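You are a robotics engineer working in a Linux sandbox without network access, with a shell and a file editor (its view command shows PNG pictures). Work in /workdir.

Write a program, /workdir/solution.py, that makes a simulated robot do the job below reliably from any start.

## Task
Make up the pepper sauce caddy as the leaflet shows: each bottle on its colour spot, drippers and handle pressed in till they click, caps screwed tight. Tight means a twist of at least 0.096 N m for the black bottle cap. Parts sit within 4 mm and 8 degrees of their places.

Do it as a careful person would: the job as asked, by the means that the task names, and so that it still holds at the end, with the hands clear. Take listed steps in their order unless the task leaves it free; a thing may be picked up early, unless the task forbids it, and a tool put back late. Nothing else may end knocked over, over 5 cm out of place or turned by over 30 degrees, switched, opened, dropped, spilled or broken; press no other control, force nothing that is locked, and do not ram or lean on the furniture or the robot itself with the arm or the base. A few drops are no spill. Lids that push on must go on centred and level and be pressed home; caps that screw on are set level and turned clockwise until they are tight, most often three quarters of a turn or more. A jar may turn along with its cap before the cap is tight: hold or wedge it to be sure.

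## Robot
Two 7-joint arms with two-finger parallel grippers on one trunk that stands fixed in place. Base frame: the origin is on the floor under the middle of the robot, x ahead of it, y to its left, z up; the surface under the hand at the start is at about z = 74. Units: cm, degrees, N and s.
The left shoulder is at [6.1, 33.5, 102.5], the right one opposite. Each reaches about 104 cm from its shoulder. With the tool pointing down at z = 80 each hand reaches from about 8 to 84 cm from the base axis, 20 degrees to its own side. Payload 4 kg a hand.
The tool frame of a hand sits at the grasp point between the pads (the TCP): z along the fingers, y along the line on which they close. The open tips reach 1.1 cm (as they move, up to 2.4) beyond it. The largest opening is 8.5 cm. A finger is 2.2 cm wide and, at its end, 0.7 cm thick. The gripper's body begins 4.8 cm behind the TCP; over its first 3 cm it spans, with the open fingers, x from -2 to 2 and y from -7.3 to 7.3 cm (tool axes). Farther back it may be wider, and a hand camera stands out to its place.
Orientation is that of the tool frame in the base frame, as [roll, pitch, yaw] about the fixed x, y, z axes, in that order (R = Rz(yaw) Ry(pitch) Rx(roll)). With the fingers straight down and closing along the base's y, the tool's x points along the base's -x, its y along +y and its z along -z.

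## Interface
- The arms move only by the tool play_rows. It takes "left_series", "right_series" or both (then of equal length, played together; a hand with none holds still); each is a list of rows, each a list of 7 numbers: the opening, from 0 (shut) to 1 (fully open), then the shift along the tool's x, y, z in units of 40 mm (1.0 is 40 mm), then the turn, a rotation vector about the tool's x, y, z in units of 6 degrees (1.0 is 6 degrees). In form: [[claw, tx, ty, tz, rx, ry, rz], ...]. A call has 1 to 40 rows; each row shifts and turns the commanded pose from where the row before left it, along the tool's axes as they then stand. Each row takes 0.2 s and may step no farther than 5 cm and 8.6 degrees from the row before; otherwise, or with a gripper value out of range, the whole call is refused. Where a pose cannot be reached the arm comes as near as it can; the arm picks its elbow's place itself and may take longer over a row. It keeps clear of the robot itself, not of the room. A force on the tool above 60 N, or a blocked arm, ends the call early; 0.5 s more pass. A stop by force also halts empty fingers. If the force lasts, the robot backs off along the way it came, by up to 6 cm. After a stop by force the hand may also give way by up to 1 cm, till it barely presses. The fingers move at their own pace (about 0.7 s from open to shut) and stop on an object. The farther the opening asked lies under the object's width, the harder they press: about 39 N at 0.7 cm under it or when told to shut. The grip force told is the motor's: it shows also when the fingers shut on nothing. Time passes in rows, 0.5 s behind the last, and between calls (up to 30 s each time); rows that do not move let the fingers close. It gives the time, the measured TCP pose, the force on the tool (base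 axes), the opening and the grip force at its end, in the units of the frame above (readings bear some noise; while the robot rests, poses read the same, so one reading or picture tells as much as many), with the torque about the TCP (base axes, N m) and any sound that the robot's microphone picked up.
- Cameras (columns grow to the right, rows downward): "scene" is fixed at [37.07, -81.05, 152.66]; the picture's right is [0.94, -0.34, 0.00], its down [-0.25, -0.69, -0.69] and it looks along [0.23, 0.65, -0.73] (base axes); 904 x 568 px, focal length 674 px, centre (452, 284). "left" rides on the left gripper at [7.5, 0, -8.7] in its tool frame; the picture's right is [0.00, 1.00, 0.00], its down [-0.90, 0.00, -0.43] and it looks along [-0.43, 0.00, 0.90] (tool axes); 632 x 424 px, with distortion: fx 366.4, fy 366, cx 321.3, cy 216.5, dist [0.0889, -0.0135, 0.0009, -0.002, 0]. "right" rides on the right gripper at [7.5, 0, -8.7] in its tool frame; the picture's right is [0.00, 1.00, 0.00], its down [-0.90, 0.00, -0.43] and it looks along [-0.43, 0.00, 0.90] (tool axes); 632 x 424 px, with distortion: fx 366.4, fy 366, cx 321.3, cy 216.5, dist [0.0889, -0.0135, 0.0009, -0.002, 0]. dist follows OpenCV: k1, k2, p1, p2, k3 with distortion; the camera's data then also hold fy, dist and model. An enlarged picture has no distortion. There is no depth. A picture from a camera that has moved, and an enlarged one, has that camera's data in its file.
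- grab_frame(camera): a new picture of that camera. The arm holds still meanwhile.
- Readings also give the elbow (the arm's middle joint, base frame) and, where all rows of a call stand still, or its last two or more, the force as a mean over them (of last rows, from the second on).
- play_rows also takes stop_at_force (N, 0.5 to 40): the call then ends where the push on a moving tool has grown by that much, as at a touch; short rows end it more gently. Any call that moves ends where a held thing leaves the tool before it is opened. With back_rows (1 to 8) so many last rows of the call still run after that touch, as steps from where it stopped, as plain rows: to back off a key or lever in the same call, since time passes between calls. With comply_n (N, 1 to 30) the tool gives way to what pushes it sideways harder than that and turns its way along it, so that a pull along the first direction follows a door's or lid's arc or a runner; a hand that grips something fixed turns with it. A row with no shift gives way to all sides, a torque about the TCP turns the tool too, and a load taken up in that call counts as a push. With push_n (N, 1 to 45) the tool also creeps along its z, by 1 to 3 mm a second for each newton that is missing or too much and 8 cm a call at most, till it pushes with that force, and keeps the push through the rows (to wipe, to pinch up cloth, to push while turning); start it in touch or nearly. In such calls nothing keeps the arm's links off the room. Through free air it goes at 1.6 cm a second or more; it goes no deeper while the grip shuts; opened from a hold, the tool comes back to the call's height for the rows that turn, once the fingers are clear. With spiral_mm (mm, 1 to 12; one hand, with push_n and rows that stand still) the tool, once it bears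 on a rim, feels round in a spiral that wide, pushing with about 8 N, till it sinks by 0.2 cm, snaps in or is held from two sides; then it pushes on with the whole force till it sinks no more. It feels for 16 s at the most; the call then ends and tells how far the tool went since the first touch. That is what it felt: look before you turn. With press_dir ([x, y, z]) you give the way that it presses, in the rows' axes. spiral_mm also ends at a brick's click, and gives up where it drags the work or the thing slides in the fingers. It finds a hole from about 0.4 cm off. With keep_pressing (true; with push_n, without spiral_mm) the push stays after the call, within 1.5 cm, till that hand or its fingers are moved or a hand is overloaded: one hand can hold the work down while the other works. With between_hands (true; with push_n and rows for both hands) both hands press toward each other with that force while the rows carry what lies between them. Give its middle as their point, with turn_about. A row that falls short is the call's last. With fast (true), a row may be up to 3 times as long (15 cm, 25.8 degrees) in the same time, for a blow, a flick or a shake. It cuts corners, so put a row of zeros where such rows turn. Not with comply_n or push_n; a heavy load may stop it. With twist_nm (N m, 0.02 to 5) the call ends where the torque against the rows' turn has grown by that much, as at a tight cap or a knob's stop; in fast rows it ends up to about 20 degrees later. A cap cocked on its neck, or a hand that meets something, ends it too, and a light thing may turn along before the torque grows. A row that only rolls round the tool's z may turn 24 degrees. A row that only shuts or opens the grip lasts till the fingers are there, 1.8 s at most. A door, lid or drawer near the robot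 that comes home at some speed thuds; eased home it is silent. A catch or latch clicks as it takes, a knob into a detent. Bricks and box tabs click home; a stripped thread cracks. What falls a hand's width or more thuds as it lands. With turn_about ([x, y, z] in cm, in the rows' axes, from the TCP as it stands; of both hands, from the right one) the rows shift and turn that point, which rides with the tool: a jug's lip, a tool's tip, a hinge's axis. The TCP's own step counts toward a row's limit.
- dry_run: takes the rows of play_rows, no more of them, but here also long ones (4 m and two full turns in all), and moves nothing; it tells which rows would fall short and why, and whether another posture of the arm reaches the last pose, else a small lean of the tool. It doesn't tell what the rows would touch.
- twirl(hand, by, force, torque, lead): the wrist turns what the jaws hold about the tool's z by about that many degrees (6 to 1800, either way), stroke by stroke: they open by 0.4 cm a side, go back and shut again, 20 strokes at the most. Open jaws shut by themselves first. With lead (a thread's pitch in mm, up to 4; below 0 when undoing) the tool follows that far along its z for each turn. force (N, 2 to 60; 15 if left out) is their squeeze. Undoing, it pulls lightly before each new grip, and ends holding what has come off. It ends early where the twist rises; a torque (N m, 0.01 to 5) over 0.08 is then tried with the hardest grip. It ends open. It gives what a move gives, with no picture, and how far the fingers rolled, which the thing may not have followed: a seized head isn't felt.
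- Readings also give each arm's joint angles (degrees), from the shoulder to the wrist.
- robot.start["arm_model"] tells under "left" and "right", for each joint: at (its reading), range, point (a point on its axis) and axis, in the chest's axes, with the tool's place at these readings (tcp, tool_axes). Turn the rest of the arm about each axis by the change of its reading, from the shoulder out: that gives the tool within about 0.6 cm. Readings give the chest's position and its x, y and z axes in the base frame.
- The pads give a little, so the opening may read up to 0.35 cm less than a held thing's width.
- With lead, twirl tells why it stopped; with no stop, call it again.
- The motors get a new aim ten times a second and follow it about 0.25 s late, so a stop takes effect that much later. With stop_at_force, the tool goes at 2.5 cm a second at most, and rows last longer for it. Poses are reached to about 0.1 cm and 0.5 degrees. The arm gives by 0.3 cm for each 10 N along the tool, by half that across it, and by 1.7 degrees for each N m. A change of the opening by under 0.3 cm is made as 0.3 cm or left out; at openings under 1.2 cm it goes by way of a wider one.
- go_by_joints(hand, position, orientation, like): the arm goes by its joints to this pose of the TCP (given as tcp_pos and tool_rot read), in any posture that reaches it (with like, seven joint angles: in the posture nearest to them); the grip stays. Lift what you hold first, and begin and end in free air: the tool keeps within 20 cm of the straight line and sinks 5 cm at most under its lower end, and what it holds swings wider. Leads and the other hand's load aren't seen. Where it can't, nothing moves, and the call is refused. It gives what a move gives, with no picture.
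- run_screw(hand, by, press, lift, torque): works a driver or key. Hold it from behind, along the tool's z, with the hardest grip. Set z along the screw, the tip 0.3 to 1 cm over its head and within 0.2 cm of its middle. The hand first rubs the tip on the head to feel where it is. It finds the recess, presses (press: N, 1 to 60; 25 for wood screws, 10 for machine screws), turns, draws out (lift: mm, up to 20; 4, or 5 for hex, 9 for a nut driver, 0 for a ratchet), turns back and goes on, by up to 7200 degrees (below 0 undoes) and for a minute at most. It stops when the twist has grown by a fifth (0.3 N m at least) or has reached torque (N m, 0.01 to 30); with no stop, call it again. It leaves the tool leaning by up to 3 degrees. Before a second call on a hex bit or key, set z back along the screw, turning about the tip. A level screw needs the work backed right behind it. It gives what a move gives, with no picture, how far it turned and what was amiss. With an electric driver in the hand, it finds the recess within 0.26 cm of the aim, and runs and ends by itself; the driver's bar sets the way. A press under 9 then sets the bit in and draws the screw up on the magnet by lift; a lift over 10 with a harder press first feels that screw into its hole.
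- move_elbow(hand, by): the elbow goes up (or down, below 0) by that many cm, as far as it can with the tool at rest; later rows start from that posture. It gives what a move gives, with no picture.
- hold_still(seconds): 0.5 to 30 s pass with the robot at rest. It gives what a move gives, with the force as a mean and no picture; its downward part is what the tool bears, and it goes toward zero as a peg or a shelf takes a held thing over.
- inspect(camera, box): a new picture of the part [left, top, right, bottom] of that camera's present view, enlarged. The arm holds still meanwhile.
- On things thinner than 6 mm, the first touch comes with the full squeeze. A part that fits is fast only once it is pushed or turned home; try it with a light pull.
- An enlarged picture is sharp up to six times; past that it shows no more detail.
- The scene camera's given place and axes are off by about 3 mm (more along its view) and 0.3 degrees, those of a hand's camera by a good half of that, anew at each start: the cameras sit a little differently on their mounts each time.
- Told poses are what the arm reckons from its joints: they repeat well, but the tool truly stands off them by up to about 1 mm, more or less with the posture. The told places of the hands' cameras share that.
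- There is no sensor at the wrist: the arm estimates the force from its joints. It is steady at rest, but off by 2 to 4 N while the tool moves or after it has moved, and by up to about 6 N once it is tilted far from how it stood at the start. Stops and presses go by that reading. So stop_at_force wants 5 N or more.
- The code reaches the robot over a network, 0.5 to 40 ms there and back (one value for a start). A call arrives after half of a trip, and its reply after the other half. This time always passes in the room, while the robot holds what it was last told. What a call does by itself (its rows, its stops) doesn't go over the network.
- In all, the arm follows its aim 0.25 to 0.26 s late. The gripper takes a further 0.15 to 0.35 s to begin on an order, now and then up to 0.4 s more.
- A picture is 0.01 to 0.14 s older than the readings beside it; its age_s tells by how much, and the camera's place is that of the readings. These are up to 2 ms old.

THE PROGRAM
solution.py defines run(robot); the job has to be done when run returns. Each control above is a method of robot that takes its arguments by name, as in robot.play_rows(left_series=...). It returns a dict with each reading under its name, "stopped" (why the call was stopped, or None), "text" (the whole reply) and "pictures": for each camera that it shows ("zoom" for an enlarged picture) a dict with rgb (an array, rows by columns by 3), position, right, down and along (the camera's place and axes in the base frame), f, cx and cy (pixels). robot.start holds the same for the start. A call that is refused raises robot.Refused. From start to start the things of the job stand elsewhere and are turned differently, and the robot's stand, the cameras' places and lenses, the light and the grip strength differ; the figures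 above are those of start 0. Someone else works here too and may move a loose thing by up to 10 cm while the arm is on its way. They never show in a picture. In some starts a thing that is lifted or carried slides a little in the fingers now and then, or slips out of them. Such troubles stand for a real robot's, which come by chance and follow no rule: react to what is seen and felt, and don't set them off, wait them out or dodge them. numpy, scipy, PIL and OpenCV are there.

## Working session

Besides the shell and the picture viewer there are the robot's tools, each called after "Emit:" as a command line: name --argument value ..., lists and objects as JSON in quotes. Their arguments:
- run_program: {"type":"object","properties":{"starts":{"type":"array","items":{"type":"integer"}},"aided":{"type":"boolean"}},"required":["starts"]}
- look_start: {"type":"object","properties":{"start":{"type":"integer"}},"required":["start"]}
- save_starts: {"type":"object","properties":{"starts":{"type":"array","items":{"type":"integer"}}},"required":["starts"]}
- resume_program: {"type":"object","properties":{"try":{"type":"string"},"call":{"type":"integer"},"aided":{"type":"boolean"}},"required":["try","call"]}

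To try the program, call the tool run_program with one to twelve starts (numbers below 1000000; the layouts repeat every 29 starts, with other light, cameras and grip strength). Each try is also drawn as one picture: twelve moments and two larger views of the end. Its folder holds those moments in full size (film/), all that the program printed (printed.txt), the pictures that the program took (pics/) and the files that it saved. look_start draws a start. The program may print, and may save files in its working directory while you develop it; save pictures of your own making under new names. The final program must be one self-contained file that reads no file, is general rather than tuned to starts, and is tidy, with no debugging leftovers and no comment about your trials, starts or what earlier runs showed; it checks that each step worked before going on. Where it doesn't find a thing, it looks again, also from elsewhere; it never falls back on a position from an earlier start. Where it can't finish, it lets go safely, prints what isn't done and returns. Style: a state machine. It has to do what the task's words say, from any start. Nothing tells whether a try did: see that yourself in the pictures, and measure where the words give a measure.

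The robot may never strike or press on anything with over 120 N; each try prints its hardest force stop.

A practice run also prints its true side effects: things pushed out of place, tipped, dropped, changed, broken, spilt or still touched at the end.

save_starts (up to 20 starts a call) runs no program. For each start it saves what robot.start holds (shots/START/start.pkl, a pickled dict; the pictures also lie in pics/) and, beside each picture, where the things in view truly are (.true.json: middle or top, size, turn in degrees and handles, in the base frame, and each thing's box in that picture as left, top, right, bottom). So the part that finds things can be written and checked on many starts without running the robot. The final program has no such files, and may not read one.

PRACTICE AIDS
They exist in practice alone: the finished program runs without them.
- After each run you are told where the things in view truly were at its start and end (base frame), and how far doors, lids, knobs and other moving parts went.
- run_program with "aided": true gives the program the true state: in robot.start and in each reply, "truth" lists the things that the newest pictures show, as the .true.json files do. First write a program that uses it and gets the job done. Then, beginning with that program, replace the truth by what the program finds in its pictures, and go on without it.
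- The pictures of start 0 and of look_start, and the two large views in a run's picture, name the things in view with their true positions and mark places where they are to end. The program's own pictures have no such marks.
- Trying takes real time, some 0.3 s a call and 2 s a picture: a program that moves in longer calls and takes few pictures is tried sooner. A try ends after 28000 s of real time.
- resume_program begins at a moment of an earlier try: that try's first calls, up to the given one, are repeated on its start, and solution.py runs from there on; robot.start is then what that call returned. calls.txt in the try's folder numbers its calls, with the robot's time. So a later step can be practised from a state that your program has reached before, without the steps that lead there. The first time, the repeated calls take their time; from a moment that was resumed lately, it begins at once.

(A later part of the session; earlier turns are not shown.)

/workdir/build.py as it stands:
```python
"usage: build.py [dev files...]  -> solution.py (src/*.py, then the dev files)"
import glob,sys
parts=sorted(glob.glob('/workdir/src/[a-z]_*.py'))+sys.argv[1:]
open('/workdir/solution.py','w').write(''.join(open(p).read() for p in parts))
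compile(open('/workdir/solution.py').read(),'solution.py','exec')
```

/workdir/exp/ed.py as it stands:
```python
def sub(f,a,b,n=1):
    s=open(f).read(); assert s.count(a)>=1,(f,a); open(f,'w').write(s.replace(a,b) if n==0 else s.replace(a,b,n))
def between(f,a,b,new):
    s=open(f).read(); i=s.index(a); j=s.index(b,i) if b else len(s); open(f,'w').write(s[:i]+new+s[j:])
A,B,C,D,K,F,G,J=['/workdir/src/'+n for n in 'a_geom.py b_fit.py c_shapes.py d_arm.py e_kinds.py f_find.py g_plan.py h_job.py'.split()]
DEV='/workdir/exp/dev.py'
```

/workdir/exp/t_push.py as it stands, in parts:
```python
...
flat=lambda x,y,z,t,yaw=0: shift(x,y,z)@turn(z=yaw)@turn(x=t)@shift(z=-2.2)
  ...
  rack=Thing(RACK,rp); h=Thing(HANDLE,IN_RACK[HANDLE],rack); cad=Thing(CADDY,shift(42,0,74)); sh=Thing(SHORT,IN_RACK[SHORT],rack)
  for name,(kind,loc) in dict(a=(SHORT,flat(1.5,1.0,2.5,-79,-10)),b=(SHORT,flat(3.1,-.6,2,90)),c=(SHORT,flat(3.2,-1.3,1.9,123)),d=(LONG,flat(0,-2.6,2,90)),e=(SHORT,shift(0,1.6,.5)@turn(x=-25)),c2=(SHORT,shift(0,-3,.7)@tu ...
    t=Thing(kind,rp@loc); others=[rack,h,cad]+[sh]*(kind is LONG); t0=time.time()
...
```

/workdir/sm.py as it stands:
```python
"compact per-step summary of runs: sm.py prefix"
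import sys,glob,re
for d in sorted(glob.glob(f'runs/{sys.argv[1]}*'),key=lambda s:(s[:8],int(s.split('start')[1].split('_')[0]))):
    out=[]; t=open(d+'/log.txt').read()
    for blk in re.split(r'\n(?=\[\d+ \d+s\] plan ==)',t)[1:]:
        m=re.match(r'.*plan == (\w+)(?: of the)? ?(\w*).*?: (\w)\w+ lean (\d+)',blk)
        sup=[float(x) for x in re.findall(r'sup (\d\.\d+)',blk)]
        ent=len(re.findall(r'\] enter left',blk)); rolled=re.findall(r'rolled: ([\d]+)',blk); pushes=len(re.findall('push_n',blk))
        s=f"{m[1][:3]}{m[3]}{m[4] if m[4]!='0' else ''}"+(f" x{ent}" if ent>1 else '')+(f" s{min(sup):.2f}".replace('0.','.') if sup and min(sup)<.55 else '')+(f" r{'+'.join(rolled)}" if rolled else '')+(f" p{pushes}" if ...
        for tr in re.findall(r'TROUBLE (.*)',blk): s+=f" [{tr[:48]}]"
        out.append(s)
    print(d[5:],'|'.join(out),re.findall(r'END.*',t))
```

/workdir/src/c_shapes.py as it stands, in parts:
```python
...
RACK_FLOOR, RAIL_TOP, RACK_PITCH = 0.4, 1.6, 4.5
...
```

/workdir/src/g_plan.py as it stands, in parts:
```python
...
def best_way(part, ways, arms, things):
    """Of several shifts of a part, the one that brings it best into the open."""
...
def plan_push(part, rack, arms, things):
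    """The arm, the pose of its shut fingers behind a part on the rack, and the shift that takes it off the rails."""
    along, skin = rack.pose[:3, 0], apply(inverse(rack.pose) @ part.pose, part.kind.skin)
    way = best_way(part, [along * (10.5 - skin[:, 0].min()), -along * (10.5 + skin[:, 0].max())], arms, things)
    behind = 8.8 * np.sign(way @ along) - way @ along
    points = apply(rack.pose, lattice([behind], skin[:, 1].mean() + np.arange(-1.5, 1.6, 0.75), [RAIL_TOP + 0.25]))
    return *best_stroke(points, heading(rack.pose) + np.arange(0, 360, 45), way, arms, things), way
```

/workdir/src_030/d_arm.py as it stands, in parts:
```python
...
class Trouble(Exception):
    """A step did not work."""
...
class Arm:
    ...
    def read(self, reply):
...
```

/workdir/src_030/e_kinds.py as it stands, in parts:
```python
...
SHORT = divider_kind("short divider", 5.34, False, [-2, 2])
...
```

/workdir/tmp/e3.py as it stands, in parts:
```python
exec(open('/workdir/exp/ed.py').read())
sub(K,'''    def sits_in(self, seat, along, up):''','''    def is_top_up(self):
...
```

View /workdir/tmp/a.png

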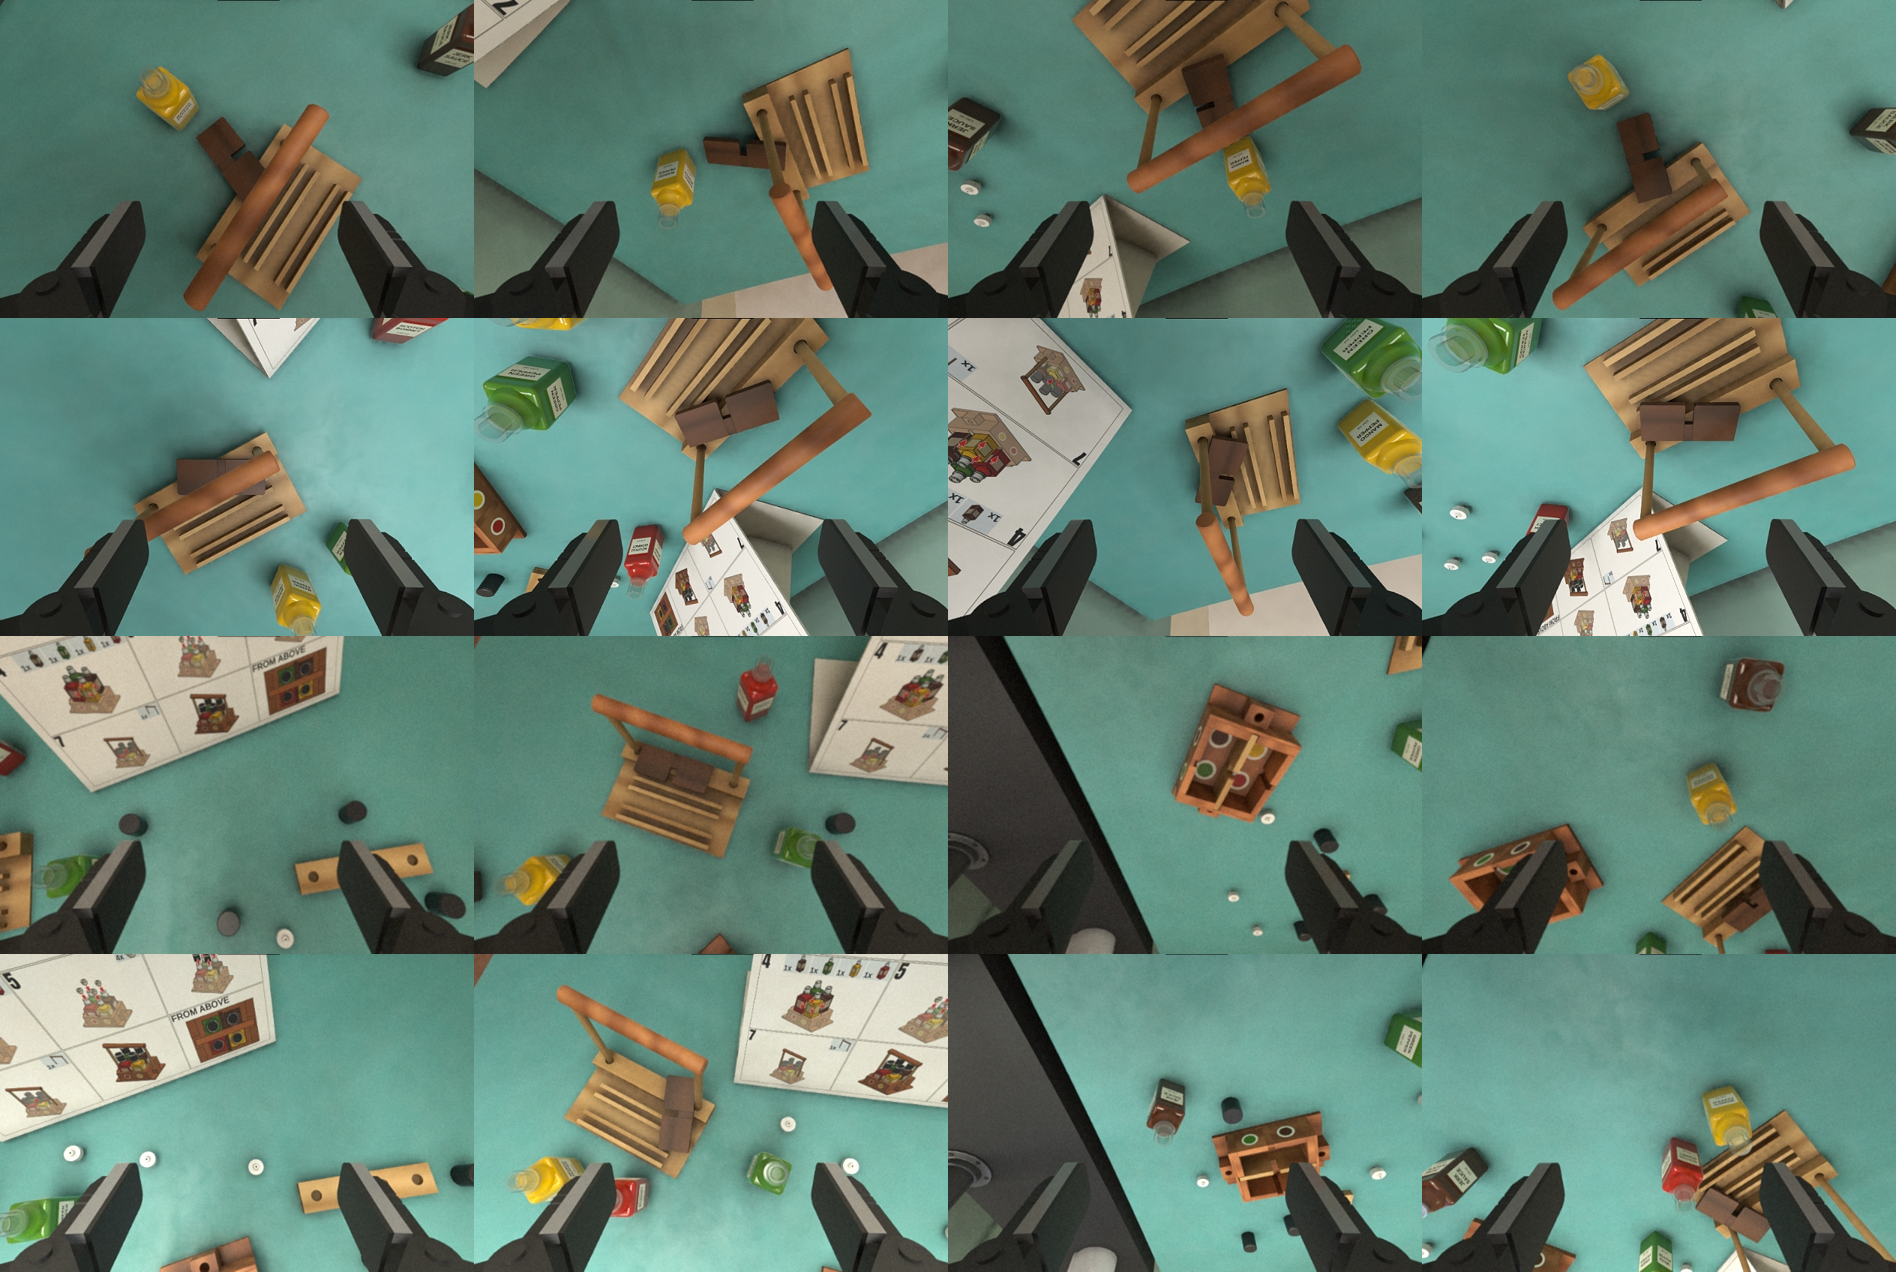

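```bash
cd /workdir; python3 - <<'EOF'
exec(open('exp/ed.py').read())
sub(G,"""    way = best_way(part, [along * (10.5 - skin[:, 0].min()), -along * (10.5 + skin[:, 0].max())], arms, things)
""","""    ways = [side * along * (10.5 - (side * skin[:, 0]).min()) for side in (-1, 1)
            if skin[side * (skin[:, 0] - skin[:, 0].mean()) > 2, 1].max(initial=0) < RACK_PITCH - 0.5]
    if not ways:
        raise Trouble(f"the {part.kind.name} lies between the handle's posts")
    way = best_way(part, ways, arms, things)
""")
sub('/workdir/exp/t_push.py',"dict(a=(","dict(s51=(SHORT,flat(-2.74,.93,2.3,80,-24)),s72=(SHORT,flat(-3.08,2.07,2.6,78,10)),s46=(SHORT,flat(2.2,4,2.8,90,-29)),s79=(SHORT,flat(-1.4,3.8,2.8,90,1)),a=(")
EOF
python3 exp/t_push.py | head -20 | cut -c1-140;  python3 sm.py 031 | cut -c1-330
```

```text
s51 left tips [-10.23  -0.15   2.12] way [19.03 -0.    0.  ] z [-0.24  0.24 -0.94] x [ 0.66 -0.66 -0.34] clear 0.29 0.3
s72 left tips [4.27 0.22 2.12] way [-13.07  -0.     0.  ] z [-0.24  0.24 -0.94] x [ 0.66 -0.66 -0.34] clear 0.23 0.4
s46 the short divider lies between the handle's posts
s79 the short divider lies between the handle's posts
a left tips [-5.85 -0.15  2.12] way [14.65 -0.    0.  ] z [-0.24  0.24 -0.94] x [ 0.66 -0.66 -0.34] clear 0.29 0.3
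b left tips [10.14 -1.72  2.12] way [-18.94  -0.     0.  ] z [-0.24  0.24 -0.94] x [ 0.66 -0.66 -0.34] clear 0.38 0.4
c left tips [10.24 -1.61  2.12] way [-19.04  -0.     0.  ] z [-0.24  0.24 -0.94] x [ 0.66 -0.66 -0.34] clear 0.36 0.4
d left tips [ 7.6  -2.98  1.85] way [-16.4   0.    0. ] z [-0.  0. -1.] x [ 0.71 -0.71 -0.  ] clear 0.25 0.4
e left tips [7.04 1.93 2.31] way [-15.84   0.     0.  ] z [-0.41  0.41 -0.82] x [ 0.58 -0.58 -0.57] clear 0.21 0.6
c2 left tips [ 7.04 -1.78  2.12] way [-15.84  -0.     0.  ] z [-0.24  0.24 -0.94] x [-0.66  0.66  0.34] clear 0.34 0.6
s51 left tips [-10.23   0.6    2.12] way [19.03 -0.    0.  ] z [ 0.24  0.24 -0.94] x [-0.66 -0.66 -0.34] clear 0.23 0.5
s72 left tips [4.27 0.22 2.12] way [-13.07  -0.     0.  ] z [ 0.24  0.24 -0.94] x [-0.66 -0.66 -0.34] clear 0.23 0.5
s46 the short divider lies between the handle's posts
s79 the short divider lies between the handle's posts
a left tips [-5.85  0.6   2.12] way [14.65 -0.    0.  ] z [ 0.24  0.24 -0.94] x [-0.66 -0.66 -0.34] clear 0.23 0.5
b left tips [-3.94 -1.72  2.12] way [12.74 -0.    0.  ] z [ 0.24  0.24 -0.94] x [-0.66 -0.66 -0.34] clear 0.38 0.5
c left tips [-3.84 -1.61  2.12] way [12.64 -0.    0.  ] z [ 0.24  0.24 -0.94] x [-0.66 -0.66 -0.34] clear 0.36 0.6
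d left tips [-7.6  -2.98  1.85] way [16.4 -0.   0. ] z [ 0.  0. -1.] x [-0.71 -0.71 -0.  ] clear 0.25 0.6
e left tips [-7.04  1.93  2.31] way [15.84 -0.    0.  ] z [ 0.41  0.41 -0.82] x [-0.58 -0.58 -0.57] clear 0.21 0.8
c2 left tips [-7.04 -1.03  2.12] way [15.84 -0.    0.  ] z [ 0.24  0.24 -0.94] x [-0.66 -0.66 -0.34] clear 0.23 0.7
031_start45 cadr|lonl10|shol10 [the short divider was dropped ]|shol87 [a fallen part lies out of reach ]|shol88 [a fallen part lies out of reach ]|shol87 [a fallen part lies out of reach ]|shol87 [a fallen part lies out of reach ]|shol88 [a fallen part lies out of reach ]|shol87 [a fallen part lies out of reach ]|shol88 [a fall
031_start46 cadl|lonl [the long divider was dropped ]|lonl|shol10 [the short divider was dropped ]|shol90 [a fallen part lies out of reach ]|shol89 [a fallen part lies out of reach ]|shol90 [a fallen part lies out of reach ]|shol90 [a fallen part lies out of reach ]|shol89 [a fallen part lies out of reach ]|shol90 [a fallen part
031_start47 cadl|lonl [the long divider was dropped ]|lonl88|setl43|setl45|lonl|shol10 [the short divider was dropped ]|shol89|shol88 [no clear way for the left hand ]|shol86|setl28|setl45|setr45|shor ['END real 1235 left 0']
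031_start48 cadl|lonl [the long divider was dropped ]|lonl90|setl43|setl45|lonl s.14 [the caddy is not where it was ]|shol10 [the short divider was dropped ]|shol71|setl3|setl45|setr45|shor x2 s.28 [the short divider is not plain to see in the fin]|shor ['END real 1130 left 0']
031_start51 lonl10 [the long divider was dropped ]|lonl10|shol10 [the short divider was dropped ]|shol82|shol81|shol88 [a fallen part lies out of reach ]|shol89 [a fallen part lies out of reach ]|shol88 [a fallen part lies out of reach ]|shol88 [a fallen part lies out of reach ]|shol89 [a fallen part lies out of reach ]|shol88 [
031_start72 lonl|shol10 [the short divider was dropped ]|shol77|setl33|setr45|shor ['END real 561 left 0']
031_start73 cadl|lonl [the long divider was dropped ]|lonl61|setl45|setr45|lonl10|shol [the short divider was dropped ]|shol10 ['END real 745 left 0']
031_start75 cadl|lonl|shol10 [the short divider was dropped ]|setl14|setr45|setr45|shol ['END real 544 left 0']
031_start77 cadl|lonl|shol10 [the short divider was dropped ]|shol83|shol90|setr30|setl45|shol ['END real 795 left 0']
031_start79 cadl|lonl|shol10 [the short divider was dropped ]|shol89 [a fallen part lies out of reach ]|shol88 [a fallen part lies out of reach ]|shol87 [a fallen part lies out of reach ] [the short divider is not where it was ]|shol90 [a fallen part lies out of reach ]|shol90 [a fallen part lies out of reach ]|shol85 [a fallen 
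031_start80 lonl [the long divider was dropped ]|lonl10 x2|shol10 [the short divider was dropped ]|shol10 ['END real 451 left 0']
031_start82 cadr|lonl|shol [the short divider was dropped ]|shol67|setl45|setr45|shor x2 ['END real 624 left 0']
```

```bash
cd /workdir; awk 'length>120{print FILENAME": "FNR": "length}' src/*.py; python3 exp/fake.py 0 2>&1 | cut -c1-300; python3 build.py exp/dev.py; cp -r src src_032
```

```text
0 cad:l0/0.0/0.0->[ 42. -10.] lon:l0/0.6/0.4 sho:l0/0.3/2.2 bro:l12/0.3/0.0 gre:l0/0.0/0.0 yel:l0/0.0/0.0 red:l0/0.0/0.0 dri:r0/0.0/0.0 dri:r0/0.0/0.1 dri:r10/0.2/0.0 dri:r10/0.3/0.0 cap:r0/0.0/0.0 cap:r0/0.2/0.0 cap:r0/0.0/0.0 cap:r0/0.3/0.0 han:l20/1.3/0.0 rows 484s cpu 7
```

Emit:
run_program --starts '[305,306,307,308,309,310,311,312,313,314,298,300]' --aided true

```text
start 305: the program ran to its end; ended at 933 s after 490 calls; force stops 0; side effects: none; picture: runs/032_start305/film.png
truly, at the start (base frame, cm): gift caddy middle [59.3, -3.5, 76.6], turned 75.0 degrees; long pale divider middle [74.2, 23.5, 76.6], turned -115.0 degrees; short dark divider middle [78.3, 21.6, 76.6], turned -115.0 degrees; red sauce bottle middle [54.8, 33.4, 79.6], turned 167.0 degrees; yellow sauce bottle middle [45.7, 31.9, 79.6], turned 45.0 degrees; green sauce bottle middle [73.4, -11.3, 79.6], turned 101.0 degrees; brown sauce bottle middle [44.2, -0.5, 79.6], turned 50.0 degrees; white dripper middle [72.0, -29.6, 75.0], turned -85.0 degrees; black bottle cap middle [46.7, -15.5, 75.6], turned 97.0 degrees; white dripper middle [47.5, -23.0, 75.0], turned 102.0 degrees; black bottle cap middle [66.7, -21.6, 75.6], turned -160.0 degrees; white dripper middle [65.9, -29.5, 75.0], turned 92.0 degrees; black bottle cap middle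 [71.2, -34.1, 75.6], turned 105.0 degrees; white dripper middle [34.6, -15.0, 75.0], turned -139.0 degrees; black bottle cap middle [51.5, -38.4, 75.6], turned 97.0 degrees; caddy handle middle [82.3, 19.7, 82.3], turned -115.0 degrees
truly, at the end (base frame, cm): gift caddy middle [56.4, -2.5, 76.6], turned 53.0 degrees; long pale divider middle [56.3, -2.4, 77.0], turned -127.0 degrees; short dark divider middle [56.4, -2.4, 77.0], turned -37.0 degrees; red sauce bottle middle [56.9, -6.1, 80.4], turned 142.0 degrees; yellow sauce bottle middle [60.1, -2.0, 80.4], turned -38.0 degrees; green sauce bottle middle [52.8, -3.0, 80.4], turned 142.0 degrees; brown sauce bottle middle [56.0, 1.2, 80.4], turned 52.0 degrees; white dripper middle [56.9, -6.1, 86.2], turned -64.0 degrees; black bottle cap middle [56.0, 1.2, 86.0], turned 105.0 degrees; white dripper middle [52.8, -3.0, 86.2], turned 108.0 degrees; black bottle cap middle [52.8, -3.0, 86.0], turned -137.0 degrees; white dripper middle [60.1, -2.0, 86.2], turned 115.0 degrees; black bottle cap middle [60.1, -2.0, 86.0], turned 142.0 degrees; black bottle cap middle [56.9, -6.1, 86.0], turned 112.0 degrees; caddy handle middle [56.4, -2.5, 82.8], turned -127.0 degrees
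Trouble: the caddy slipped out of the fingers

start 306: the program ran to its end; ended at 928 s after 465 calls; force stops 0; side effects: none; picture: runs/032_start306/film.png
truly, at the start (base frame, cm): gift caddy middle [42.8, 18.0, 76.6], turned -68.0 degrees; long pale divider middle [60.5, 40.1, 76.6], turned -94.0 degrees; short dark divider middle [65.0, 39.8, 76.6], turned -94.0 degrees; red sauce bottle middle [44.5, 53.3, 79.6], turned 62.0 degrees; yellow sauce bottle middle [83.1, 34.7, 79.6], turned 172.0 degrees; green sauce bottle middle [46.7, 39.4, 79.6], turned 38.0 degrees; brown sauce bottle middle [57.9, 12.7, 79.6], turned 12.0 degrees; white dripper middle [48.9, -13.6, 75.0], turned 39.0 degrees; black bottle cap middle [39.7, 2.0, 75.6], turned 113.0 degrees; white dripper middle [67.6, -5.6, 75.0], turned 175.0 degrees; black bottle cap middle [57.7, 2.2, 75.6], turned 158.0 degrees; white dripper middle [62.9, 0.8, 75.0], turned -143.0 degrees; black bottle cap middle [57.6, -3.3, 75.6], turned -117.0 degrees; white dripper middle [30.1, 4.1, 75.0], turned 90.0 degrees; black bottle cap middle [49.5, -32.3, 75.6], turned 135.0 degrees; caddy handle middle [69.5, 39.5, 82.3], turned -94.0 degrees
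truly, at the end (base frame, cm): gift caddy middle [43.0, 17.6, 76.6], turned -82.0 degrees; long pale divider middle [43.1, 17.6, 77.0], turned 98.0 degrees; short dark divider middle [43.0, 17.5, 77.0], turned -172.0 degrees; red sauce bottle middle [40.1, 19.7, 80.4], turned 6.0 degrees; yellow sauce bottle middle [40.8, 14.6, 80.4], turned -173.0 degrees; green sauce bottle middle [45.2, 20.6, 80.4], turned 8.0 degrees; brown sauce bottle middle [46.1, 15.3, 80.4], turned 7.0 degrees; black bottle cap middle [45.2, 20.6, 86.0], turned 123.0 degrees; black bottle cap middle [46.1, 15.3, 86.0], turned 169.0 degrees; white dripper middle [46.1, 15.3, 86.2], turned -148.0 degrees; black bottle cap middle [40.8, 14.6, 86.0], turned -124.0 degrees; white dripper middle [40.8, 14.6, 86.2], turned 96.0 degrees; black bottle cap middle [40.1, 19.7, 86.0], turned -175.0 degrees; caddy handle middle [43.0, 17.6, 82.8], turned 98.0 degrees; divider rack middle [65.0, 39.8, 75.2], turned -94.0 degrees
Trouble: the cap is not where it was

start 307: the program ran to its end; ended at 919 s after 468 calls; force stops 0; side effects: none; picture: runs/032_start307/film.png
truly, at the start (base frame, cm): gift caddy middle [50.0, 15.0, 76.6], turned 137.0 degrees; long pale divider middle [64.4, 42.1, 76.6], turned -101.0 degrees; short dark divider middle [68.9, 41.2, 76.6], turned -101.0 degrees; red sauce bottle middle [73.0, 11.9, 79.6], turned -50.0 degrees; yellow sauce bottle middle [54.8, 41.3, 79.6], turned 28.0 degrees; green sauce bottle middle [54.7, 31.7, 79.6], turned -158.0 degrees; brown sauce bottle middle [49.5, 57.7, 79.6], turned 104.0 degrees; white dripper middle [63.5, 2.6, 75.0], turned -116.0 degrees; black bottle cap middle [36.9, -16.5, 75.6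], turned -75.0 degrees; white dripper middle [72.2, -5.0, 75.0], turned 137.0 degrees; black bottle cap middle [38.3, -1.9, 75.6], turned -176.0 degrees; white dripper middle [46.9, -31.5, 75.0], turned 157.0 degrees; black bottle cap middle [52.3, -15.0, 75.6], turned -14.0 degrees; white dripper middle [69.1, -11.5, 75.0], turned 175.0 degrees; black bottle cap middle [46.7, -15.1, 75.6], turned -48.0 degrees; caddy handle middle [73.3, 40.4, 82.3], turned -101.0 degrees
truly, at the end (base frame, cm): gift caddy middle [46.6, 5.9, 76.6], turned 91.0 degrees; long pale divider middle [46.5, 5.9, 77.0], turned -89.0 degrees; short dark divider middle [46.5, 6.0, 77.0], turned -178.0 degrees; red sauce bottle middle [49.3, 3.4, 80.4], turned -90.0 degrees; yellow sauce bottle middle [49.1, 8.6, 80.4], turned 0.0 degrees; green sauce bottle middle [43.9, 3.3, 80.4], turned -179.0 degrees; brown sauce bottle middle [43.9, 8.5, 80.4], turned 1.0 degrees; black bottle cap middle [49.2, 3.4, 86.0], turned -61.0 degrees; black bottle cap middle [49.1, 8.6, 86.0], turned 168.0 degrees; black bottle cap middle [43.9, 8.5, 86.0], turned -13.0 degrees; black bottle cap middle [43.9, 3.3, 86.0], turned -45.0 degrees; caddy handle middle [46.6, 5.9, 82.8], turned -89.0 degrees

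start 308: the program ran to its end; ended at 1039 s after 523 calls; force stops 0; side effects: none; picture: runs/032_start308/film.png
truly, at the start (base frame, cm): gift caddy middle [59.1, 7.6, 76.6], turned -94.0 degrees; long pale divider middle [62.3, 35.0, 76.6], turned -96.0 degrees; short dark divider middle [66.7, 34.5, 76.6], turned -96.0 degrees; red sauce bottle middle [70.1, 17.1, 79.6], turned -68.0 degrees; yellow sauce bottle middle [77.8, 45.1, 79.6], turned -168.0 degrees; green sauce bottle middle [39.4, 9.9, 79.6], turned -8.0 degrees; brown sauce bottle middle [45.4, 57.3, 79.6], turned 116.0 degrees; white dripper middle [58.1, 21.3, 75.0], turned 42.0 degrees; black bottle cap middle [48.5, 6.1, 75.6], turned -62.0 degrees; white dripper middle [69.7, -14.0, 75.0], turned -118.0 degrees; black bottle cap middle [68.8, -23.4, 75.6], turned 154.0 degrees; white dripper middle [43.1, -1.5, 75.0], turned -121.0 degrees; black bottle cap middle [67.5, -31.5, 75.6], turned 78.0 degrees; white dripper middle [34.7, -1.5, 75.0], turned 75.0 degrees; black bottle cap middle [74.2, 5.4, 75.6], turned -51.0 degrees; caddy handle middle [71.2, 34.0, 82.3], turned -96.0 degrees
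truly, at the end (base frame, cm): gift caddy middle [42.1, -11.6, 76.6], turned 150.0 degrees; long pale divider middle [42.0, -11.7, 77.0], turned 150.0 degrees; short dark divider middle [42.0, -11.6, 77.0], turned 60.0 degrees; red sauce bottle middle [45.6, -10.7, 80.4], turned -121.0 degrees; yellow sauce bottle middle [41.1, -8.1, 80.4], turned 59.0 degrees; green sauce bottle middle [43.1, -15.2, 80.4], turned -31.0 degrees; brown sauce bottle middle [38.5, -12.5, 80.4], turned 60.0 degrees; black bottle cap middle [41.1, -8.1, 86.0], turned -92.0 degrees; white dripper middle [45.6, -10.7, 86.2], turned -134.0 degrees; black bottle cap middle [43.1, -15.2, 86.0], turned 139.0 degrees; white dripper middle [38.5, -12.5, 86.2], turned -167.0 degrees; black bottle cap middle [38.5, -12.5, 86.0], turned 48.0 degrees; white dripper middle [43.1, -15.2, 86.2], turned 27.0 degrees; black bottle cap middle [45.6, -10.7, 86.0], turned -68.0 degrees; caddy handle middle [42.1, -11.6, 82.8], turned 150.0 degrees
solution.py:628: RuntimeWarning: invalid value encountered in sqrt
  upper = along * ahead + np.sqrt(self.upper ** 2 - along ** 2) * np.cross(ahead, side)
Trouble: the short divider does not go in
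Trouble: the fingers closed to 1.2 cm on the dripper

start 309: the program ran to its end; ended at 1033 s after 553 calls; force stops 0; side effects: none; picture: runs/032_start309/film.png
truly, at the start (base frame, cm): gift caddy middle [66.0, -8.0, 76.6], turned 84.0 degrees; long pale divider middle [63.4, 16.5, 76.6], turned -122.0 degrees; short dark divider middle [67.3, 14.1, 76.6], turned -122.0 degrees; red sauce bottle middle [43.7, -11.1, 79.6], turned -116.0 degrees; yellow sauce bottle middle [51.6, 34.9, 79.6], turned 132.0 degrees; green sauce bottle middle [83.3, 22.4, 79.6], turned 114.0 degrees; brown sauce bottle middle [43.9, 13.0, 79.6], turned -4.0 degrees; white dripper middle [50.0, -17.6, 75.0], turned -10.0 degrees; black bottle cap middle [78.2, -23.2, 75.6], turned 114.0 degrees; white dripper middle [47.7, -24.4, 75.0], turned -175.0 degrees; black bottle cap middle [68.0, -21.7, 75.6], turned 98.0 degrees; white dripper middle [73.4, -21.7, 75.0], turned -29.0 degrees; black bottle cap middle [77.6, -34.7, 75.6], turned 39.0 degrees; white dripper middle [70.8, -55.9, 75.0], turned -154.0 degrees; black bottle cap middle [62.4, -23.9, 75.6], turned -138.0 degrees; caddy handle middle [71.1, 11.8, 82.3], turned -122.0 degrees
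truly, at the end (base frame, cm): gift caddy middle [52.2, -0.3, 76.6], turned 100.0 degrees; long pale divider middle [52.1, -0.3, 77.0], turned -80.0 degrees; short dark divider middle [52.2, -0.2, 77.0], turned -170.0 degrees; red sauce bottle middle [55.3, -2.4, 80.4], turned -81.0 degrees; yellow sauce bottle middle [54.2, 2.8, 80.4], turned 99.0 degrees; green sauce bottle middle [50.1, -3.4, 80.4], turned 9.0 degrees; brown sauce bottle middle [49.1, 2.0, 80.4], turned 9.0 degrees; black bottle cap middle [54.2, 2.8, 86.0], turned 109.0 degrees; black bottle cap middle [50.1, -3.4, 86.0], turned 93.0 degrees; black bottle cap middle [55.3, -2.4, 86.0], turned 64.0 degrees; black bottle cap middle [49.1, 2.0, 86.0], turned -130.0 degrees; caddy handle middle [52.2, -0.3, 82.8], turned -80.0 degrees; dripper rack middle [65.0, -37.0, 74.6], turned -90.0 degrees
Trouble: the green bottle does not go in
Trouble: the green bottle does not sit in its place

start 310: the program ran to its end; ended at 921 s after 470 calls; force stops 0; side effects: none; picture: runs/032_start310/film.png
truly, at the start (base frame, cm): gift caddy middle [72.3, -7.0, 76.6], turned -70.0 degrees; long pale divider middle [65.5, 20.8, 76.6], turned -90.0 degrees; short dark divider middle [70.0, 20.8, 76.6], turned -90.0 degrees; red sauce bottle middle [87.7, 7.0, 79.6], turned 3.0 degrees; yellow sauce bottle middle [48.0, 7.0, 79.6], turned -109.0 degrees; green sauce bottle middle [43.7, 17.1, 79.6], turned -108.0 degrees; brown sauce bottle middle [58.6, -3.6, 79.6], turned -123.0 degrees; white dripper middle [41.2, -24.2, 75.0], turned -27.0 degrees; black bottle cap middle [72.5, -35.6, 75.6], turned -73.0 degrees; white dripper middle [58.8, -27.3, 75.0], turned -36.0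 degrees; black bottle cap middle [56.0, -41.0, 75.6], turned 122.0 degrees; white dripper middle [49.3, -41.0, 75.0], turned 46.0 degrees; black bottle cap middle [55.5, -16.3, 75.6], turned 148.0 degrees; white dripper middle [45.2, -9.7, 75.0], turned -94.0 degrees; black bottle cap middle [50.8, -35.8, 75.6], turned -176.0 degrees; caddy handle middle [74.5, 20.8, 82.3], turned -90.0 degrees
truly, at the end (base frame, cm): gift caddy middle [35.7, -4.3, 76.6], turned 54.0 degrees; long pale divider middle [35.6, -4.3, 77.0], turned -126.0 degrees; short dark divider middle [35.7, -4.3, 77.0], turned -36.0 degrees; red sauce bottle middle [36.3, -8.1, 80.4], turned -127.0 degrees; yellow sauce bottle middle [39.4, -3.7, 80.4], turned -127.0 degrees; green sauce bottle middle [32.0, -5.0, 80.4], turned -127.0 degrees; brown sauce bottle middle [35.0, -0.7, 80.4], turned -127.0 degrees; black bottle cap middle [36.3, -8.1, 86.0], turned -16.0 degrees; black bottle cap middle [39.4, -3.7, 86.0], turned -154.0 degrees; black bottle cap middle [35.0, -0.7, 86.0], turned 170.0 degrees; black bottle cap middle [32.0, -5.0, 86.0], turned -108.0 degrees; caddy handle middle [35.7, -4.3, 82.8], turned -126.0 degrees
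Trouble: the caddy is not where it was

start 311: the program ran to its end; ended at 888 s after 449 calls; force stops 0; side effects: none; picture: runs/032_start311/film.png
truly, at the start (base frame, cm): gift caddy middle [48.9, 21.7, 76.6], turned 127.0 degrees; long pale divider middle [62.5, 27.0, 76.6], turned -90.0 degrees; short dark divider middle [67.0, 27.0, 76.6], turned -90.0 degrees; red sauce bottle middle [84.9, 21.0, 79.6], turned 43.0 degrees; yellow sauce bottle middle [51.6, 37.7, 79.6], turned -113.0 degrees; green sauce bottle middle [65.7, 9.1, 79.6], turned -178.0 degrees; brown sauce bottle middle [46.0, 48.6, 79.6], turned 123.0 degrees; white dripper middle [53.3, -14.6, 75.0], turned -92.0 degrees; black bottle cap middle [56.6, -7.8, 75.6], turned 74.0 degrees; white dripper middle [44.3, -35.2, 75.0], turned 139.0 degrees; black bottle cap middle [71.3, 3.4, 75.6], turned 155.0 degrees; white dripper middle [47.1, -1.3, 75.0], turned 174.0 degrees; black bottle cap middle [54.1, -35.6, 75.6], turned 106.0 degrees; white dripper middle [40.0, -21.4, 75.0], turned 1.0 degrees; black bottle cap middle [67.7, -27.7, 75.6], turned -59.0 degrees; caddy handle middle [71.5, 27.0, 82.3], turned -90.0 degrees
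truly, at the end (base frame, cm): gift caddy middle [41.9, 10.0, 76.6], turned 48.0 degrees; long pale divider middle [41.9, 10.0, 77.0], turned -132.0 degrees; short dark divider middle [42.0, 10.0, 77.0], turned -42.0 degrees; red sauce bottle middle [42.1, 6.3, 80.4], turned 47.0 degrees; yellow sauce bottle middle [45.7, 10.1, 80.4], turned -133.0 degrees; green sauce bottle middle [38.2, 9.9, 80.4], turned 137.0 degrees; brown sauce bottle middle [41.7, 13.7, 80.4], turned 47.0 degrees; black bottle cap middle [41.7, 13.7, 86.0], turned 76.0 degrees; black bottle cap middle [42.1, 6.3, 86.0], turned -143.0 degrees; black bottle cap middle [45.7, 10.1, 86.0], turned 138.0 degrees; black bottle cap middle [38.2, 9.9, 86.0], turned -11.0 degrees; caddy handle middle [41.9, 10.0, 82.8], turned 48.0 degrees

start 312: the program ran to its end; ended at 910 s after 464 calls; force stops 0; side effects: none; picture: runs/032_start312/film.png
truly, at the start (base frame, cm): gift caddy middle [47.1, -5.3, 76.6], turned 7.0 degrees; long pale divider middle [62.5, 27.6, 76.6], turned -92.0 degrees; short dark divider middle [67.0, 27.5, 76.6], turned -92.0 degrees; red sauce bottle middle [54.5, 29.2, 79.6], turned 108.0 degrees; yellow sauce bottle middle [53.5, 38.4, 79.6], turned -34.0 degrees; green sauce bottle middle [63.5, 13.0, 79.6], turned -2.0 degrees; brown sauce bottle middle [32.6, 9.0, 79.6], turned -122.0 degrees; white dripper middle [71.3, 11.8, 75.0], turned -11.0 degrees; black bottle cap middle [41.4, 5.1, 75.6], turned 178.0 degrees; white dripper middle [34.9, -10.0, 75.0], turned 164.0 degrees; black bottle cap middle [42.1, -30.5, 75.6], turned 128.0 degrees; white dripper middle [65.1, -12.7, 75.0], turned 33.0 degrees; black bottle cap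 middle [51.3, -25.6, 75.6], turned 101.0 degrees; white dripper middle [68.7, 2.0, 75.0], turned 12.0 degrees; black bottle cap middle [59.6, -40.5, 75.6], turned 122.0 degrees; caddy handle middle [71.5, 27.3, 82.3], turned -92.0 degrees
truly, at the end (base frame, cm): gift caddy middle [47.3, -5.3, 76.6], turned -6.0 degrees; long pale divider middle [47.3, -5.3, 77.0], turned 174.0 degrees; short dark divider middle [47.4, -5.3, 77.0], turned -96.0 degrees; red sauce bottle middle [44.4, -7.7, 80.4], turned 82.0 degrees; yellow sauce bottle middle [49.6, -8.3, 80.4], turned -98.0 degrees; green sauce bottle middle [44.9, -2.5, 80.4], turned -7.0 degrees; brown sauce bottle middle [50.1, -3.0, 80.4], turned -96.0 degrees; black bottle cap middle [50.1, -3.0, 86.0], turned 158.0 degrees; white dripper middle [50.1, -3.0, 86.2], turned 174.0 degrees; black bottle cap middle [44.4, -7.7, 86.0], turned 149.0 degrees; white dripper middle [49.6, -8.3, 86.2], turned 24.0 degrees; black bottle cap middle [44.9, -2.5, 86.0], turned 112.0 degrees; black bottle cap middle [49.6, -8.3, 86.0], turned 141.0 degrees; caddy handle middle [47.3, -5.3, 82.8], turned 174.0 degrees
Trouble: the dripper slipped out of the fingers

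start 313: the program ran to its end; ended at 1015 s after 521 calls; force stops 0; side effects: none; picture: runs/032_start313/film.png
truly, at the start (base frame, cm): gift caddy middle [69.0, -17.7, 76.6], turned 174.0 degrees; long pale divider middle [60.9, 18.1, 76.6], turned -93.0 degrees; short dark divider middle [65.4, 17.9, 76.6], turned -93.0 degrees; red sauce bottle middle [72.7, -5.4, 79.6], turned -159.0 degrees; yellow sauce bottle middle [56.6, 0.7, 79.6], turned -70.0 degrees; green sauce bottle middle [80.5, 16.5, 79.6], turned 138.0 degrees; brown sauce bottle middle [48.7, 7.1, 79.6], turned -74.0 degrees; white dripper middle [72.3, -29.3, 75.0], turned -115.0 degrees; black bottle cap middle [50.5, -32.9, 75.6], turned -164.0 degrees; white dripper middle [51.2, -48.6, 75.0], turned -70.0 degrees; black bottle cap middle [43.1, -12.3, 75.6], turned -8.0 degrees; white dripper middle [55.7, -11.5, 75.0], turned -169.0 degrees; black bottle cap middle [36.7, -41.4, 75.6], turned 147.0 degrees; white dripper middle [43.5, -38.0, 75.0], turned 30.0 degrees; black bottle cap middle [37.0, -35.5, 75.6], turned -150.0 degrees; caddy handle middle [69.9, 17.7, 82.3], turned -93.0 degrees
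truly, at the end (base frame, cm): gift caddy middle [38.1, -2.2, 76.6], turned -166.0 degrees; long pale divider middle [38.2, -2.3, 77.0], turned -166.0 degrees; short dark divider middle [38.1, -2.2, 77.0], turned -76.0 degrees; red sauce bottle middle [40.1, 0.9, 80.4], turned -168.0 degrees; yellow sauce bottle middle [35.0, -0.3, 80.4], turned -78.0 degrees; green sauce bottle middle [41.4, -4.1, 80.4], turned 13.0 degrees; brown sauce bottle middle [36.2, -5.4, 80.4], turned -78.0 degrees; black bottle cap middle [41.4, -4.1, 86.0], turned -152.0 degrees; black bottle cap middle [36.2, -5.4, 86.0], turned -10.0 degrees; black bottle cap middle [35.0, -0.3, 86.0], turned -106.0 degrees; black bottle cap middle [40.1, 0.9, 86.0], turned -94.0 degrees; caddy handle middle [38.1, -2.2, 82.8], turned 14.0 degrees; dripper rack middle [60.0, -37.0, 74.6], turned -90.0 degrees
Trouble: the short divider has swung in the fingers
Trouble: the fingers closed to 1.3 cm on the dripper

start 314: the program ran to its end; ended at 958 s after 490 calls; force stops 0; side effects: none; picture: runs/032_start314/film.png
truly, at the start (base frame, cm): gift caddy middle [65.5, -11.6, 76.6], turned 102.0 degrees; long pale divider middle [68.1, 17.9, 76.6], turned -82.0 degrees; short dark divider middle [72.6, 18.5, 76.6], turned -82.0 degrees; red sauce bottle middle [38.2, -2.8, 79.6], turned -123.0 degrees; yellow sauce bottle middle [52.0, 33.5, 79.6], turned 118.0 degrees; green sauce bottle middle [50.9, -19.2, 79.6], turned -169.0 degrees; brown sauce bottle middle [56.7, 6.0, 79.6], turned -119.0 degrees; white dripper middle [45.6, -3.7, 75.0], turned -125.0 degrees; black bottle cap middle [55.3, -56.7, 75.6], turned -170.0 degrees; white dripper middle [67.6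, -40.7, 75.0], turned -145.0 degrees; black bottle cap middle [75.0, -50.1, 75.6], turned -90.0 degrees; white dripper middle [51.6, -1.0, 75.0], turned 134.0 degrees; black bottle cap middle [42.1, -27.6, 75.6], turned 153.0 degrees; white dripper middle [65.8, -27.8, 75.0], turned 44.0 degrees; black bottle cap middle [51.4, -26.7, 75.6], turned -70.0 degrees; caddy handle middle [77.0, 19.1, 82.3], turned -82.0 degrees
truly, at the end (base frame, cm): gift caddy middle [42.3, 9.6, 76.6], turned 135.0 degrees; long pale divider middle [42.2, 9.6, 77.0], turned -45.0 degrees; short dark divider middle [42.2, 9.7, 77.0], turned -135.0 degrees; red sauce bottle middle [46.0, 9.6, 80.4], turned -136.0 degrees; yellow sauce bottle middle [42.2, 13.4, 80.4], turned 44.0 degrees; green sauce bottle middle [42.3, 6.0, 80.4], turned -135.0 degrees; brown sauce bottle middle [38.6, 9.5, 80.4], turned -135.0 degrees; black bottle cap middle [42.3, 6.0, 86.0], turned -96.0 degrees; black bottle cap middle [46.0, 9.6, 86.0], turned -62.0 degrees; black bottle cap middle [42.2, 13.4, 86.0], turned -179.0 degrees; black bottle cap middle [38.6, 9.5, 86.0], turned -70.0 degrees; caddy handle middle [42.3, 9.6, 82.8], turned -44.0 degrees; dripper rack middle [60.0, -37.0, 74.6], turned -90.0 degrees
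Trouble: the fingers closed to 2.2 cm on the cap

start 298: the program ran to its end; ended at 1023 s after 562 calls; force stops 0; side effects: none; picture: runs/032_start298/film.png
truly, at the start (base frame, cm): gift caddy middle [65.7, -4.6, 76.6], turned -42.0 degrees; long pale divider middle [67.1, 22.1, 76.6], turned -86.0 degrees; short dark divider middle [71.6, 22.4, 76.6], turned -86.0 degrees; red sauce bottle middle [55.7, 37.2, 79.6], turned 97.0 degrees; yellow sauce bottle middle [41.7, 24.5, 79.6], turned 87.0 degrees; green sauce bottle middle [49.5, 6.8, 79.6], turned 161.0 degrees; brown sauce bottle middle [44.1, -2.8, 79.6], turned -78.0 degrees; white dripper middle [43.7, -43.1, 75.0], turned 115.0 degrees; black bottle cap middle [41.3, -22.0, 75.6], turned -106.0 degrees; white dripper middle [66.9, -18.7, 75.0], turned 165.0 degrees; black bottle cap middle [49.5, -9.8, 75.6], turned 176.0 degrees; white dripper middle [65.9, -32.8, 75.0], turned -136.0 degrees; black bottle cap middle [70.1, -37.6, 75.6], turned 94.0 degrees; white dripper middle [73.4, -20.1, 75.0], turned 67.0 degrees; black bottle cap middle [57.3, -18.8, 75.6], turned 87.0 degrees; caddy handle middle [76.1, 22.8, 82.3], turned -86.0 degrees
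truly, at the end (base frame, cm): gift caddy middle [36.5, 12.1, 76.6], turned -48.0 degrees; long pale divider middle [36.6, 12.1, 77.0], turned -48.0 degrees; short dark divider middle [36.6, 12.0, 77.0], turned -138.0 degrees; red sauce bottle middle [32.8, 12.2, 80.4], turned 41.0 degrees; yellow sauce bottle middle [36.3, 8.4, 80.4], turned 42.0 degrees; green sauce bottle middle [36.7, 15.7, 80.4], turned 131.0 degrees; brown sauce bottle middle [40.3, 11.9, 80.4], turned -49.0 degrees; black bottle cap middle [32.8, 12.2, 86.0], turned -95.0 degrees; black bottle cap middle [40.3, 11.8, 86.0], turned -172.0 degrees; black bottle cap middle [36.3, 8.4, 86.0], turned 119.0 degrees; black bottle cap middle [36.7, 15.7, 86.0], turned 113.0 degrees; caddy handle middle [36.5, 12.1, 82.8], turned -48.0 degrees
Trouble: the short divider does not go in
Trouble: the short divider does not go in

start 300: the program ran to its end; ended at 877 s after 445 calls; force stops 0; side effects: none; picture: runs/032_start300/film.png
truly, at the start (base frame, cm): gift caddy middle [44.9, 9.4, 76.6], turned -57.0 degrees; long pale divider middle [73.8, 21.2, 76.6], turned -92.0 degrees; short dark divider middle [78.3, 21.0, 76.6], turned -92.0 degrees; red sauce bottle middle [75.9, 36.4, 79.6], turned 165.0 degrees; yellow sauce bottle middle [53.1, 44.0, 79.6], turned 138.0 degrees; green sauce bottle middle [38.9, 41.4, 79.6], turned -163.0 degrees; brown sauce bottle middle [61.2, 29.8, 79.6], turned -1.0 degrees; white dripper middle [51.8, -28.7, 75.0], turned -180.0 degrees; black bottle cap middle [51.4, -20.4, 75.6], turned 37.0 degrees; white dripper middle [72.1, -26.9, 75.0], turned -2.0 degrees; black bottle cap middle [46.0, -6.9, 75.6], turned -77.0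 degrees; white dripper middle [67.3, 13.9, 75.0], turned 137.0 degrees; black bottle cap middle [41.2, -13.0, 75.6], turned 64.0 degrees; white dripper middle [59.1, -3.8, 75.0], turned -120.0 degrees; black bottle cap middle [69.9, -19.4, 75.6], turned 79.0 degrees; caddy handle middle [82.8, 20.9, 82.3], turned -92.0 degrees
truly, at the end (base frame, cm): gift caddy middle [45.4, 9.8, 76.6], turned -77.0 degrees; long pale divider middle [45.4, 9.8, 77.0], turned 103.0 degrees; short dark divider middle [45.4, 9.7, 77.0], turned 13.0 degrees; red sauce bottle middle [42.3, 11.7, 80.4], turned 101.0 degrees; yellow sauce bottle middle [43.3, 6.6, 80.4], turned 102.0 degrees; green sauce bottle middle [47.3, 13.0, 80.4], turned 103.0 degrees; brown sauce bottle middle [48.5, 7.8, 80.4], turned -79.0 degrees; black bottle cap middle [47.3, 13.0, 86.0], turned 67.0 degrees; black bottle cap middle [48.5, 7.8, 86.0], turned -92.0 degrees; white dripper middle [47.3, 13.0, 86.2], turned 106.0 degrees; black bottle cap middle [42.3, 11.7, 86.0], turned 89.0 degrees; black bottle cap middle [43.3, 6.6, 86.0], turned 107.0 degrees; caddy handle middle [45.4, 9.8, 82.8], turned 103.0 degrees
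```

```bash
cd /workdir; for s in 308 313 314; do echo "== $s"; grep -B4 -A3 "fingers closed" runs/032_start$s/log.txt | cut -c1-190; done
```

```text
== 308
[249 365s] press left [ 0.08 -0.12 -0.03  0.02 -0.41 -0.22] misses 0
[253 369s]    #45 see dripper sup 0.76 [ 0.02 -0.05 -0.05  0.13 -0.08  0.  ] true white dri d[-0.03 -0.16  0.09] yaw-32 tilt0
[253 369s] plan == dripper of the green bottle: left lean 0 at [34.66 -1.45]
[256 373s]    #46 see dripper sup 0.76 [ 0.07  0.15 -0.03  0.   -0.    0.  ] true white dri d[-0.03 -0.2   0.03] yaw-15 tilt0
[259 378s] TROUBLE the fingers closed to 1.2 cm on the dripper 
[273 404s]     locate 0.20 0.29 0.21 0.29 0.22 0.22 0.23 0.29 0.29 0.28 0.21 0.21 0.22 0.29 0.29 0.29 0.29 0.29 0.31 0.29 0.29
[273 404s] search found dripper at [42.86 -2.47 75.  ] up [0. 0. 1.] true white dri d[0.04 0.07 0.  ] tilt0
[273 404s] plan == dripper of the green bottle: left lean 10 at [42.86 -2.47]
== 313
[248 388s] press left [ 0.06  0.01 -0.18 -0.09 -0.22 -0.15] misses 0
[251 390s]    #45 see dripper sup 0.86 [-0.06 -0.03 -0.06 -0.02 -0.08  0.  ] true white dri d[ 0.28 -0.11  0.02] yaw11 tilt0
[251 390s] plan == dripper of the green bottle: right lean 0 at [ 72.18 -29.25]
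[254 395s]    #46 see dripper sup 0.84 [-0.16  0.07 -0.01 -0.   -0.    0.  ] true white dri d[ 0.28 -0.12  0.01] yaw-25 tilt0
[257 400s] TROUBLE the fingers closed to 1.3 cm on the dripper 
[271 423s]     locate 0.29 0.34 0.33 0.33 0.33 0.34 0.34 0.33 0.33 0.34 0.33 0.33 0.34 0.33 0.33 0.33 0.33 0.34 0.35 0.34 0.33
[271 423s] search found dripper at [ 79.8  -23.35  75.  ] up [0. 0. 1.] true white dri d[ 0.2  -0.05  0.  ] tilt0
[271 423s] plan == dripper of the green bottle: right lean 0 at [ 51.11 -48.49]
== 314
[318 516s]    #50 see cap sup 0.83 [-0.02 -0.27  0.02  0.15  0.06 -0.  ] true black bot d[-0.08  0.12 -0.02] yaw11 tilt0
[319 516s]    #51 see caddy sup 0.73 [-0.56  0.29  0.02  0.    0.   -7.65] true gift cadd d[-0.2   0.23 -0.03] yaw1 tilt0
[319 516s] plan == cap of the green bottle: right lean 0 at [ 55.28 -56.87]
[322 523s]    #52 see cap sup 0.76 [ 0.1  -0.39 -0.   -0.    0.    0.  ] true black bot d[-0.17 -0.34  0.  ] yaw10 tilt0
[325 528s] TROUBLE the fingers closed to 2.2 cm on the cap 
[339 552s]     locate 0.36 0.37 0.38 0.37 0.38 0.37 0.38 0.37 0.37 0.36 0.37 0.38 0.38 0.37 0.37 0.38 0.38 0.38 0.40 0.37 0.37
[339 552s] search found cap at [ 54.9  -62.98  75.52] up [0. 0. 1.] true black bot d[-0.1   0.18  0.08] tilt0
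[339 552s] plan == cap of the green bottle: right lean 0 at [ 54.9  -62.98]
```

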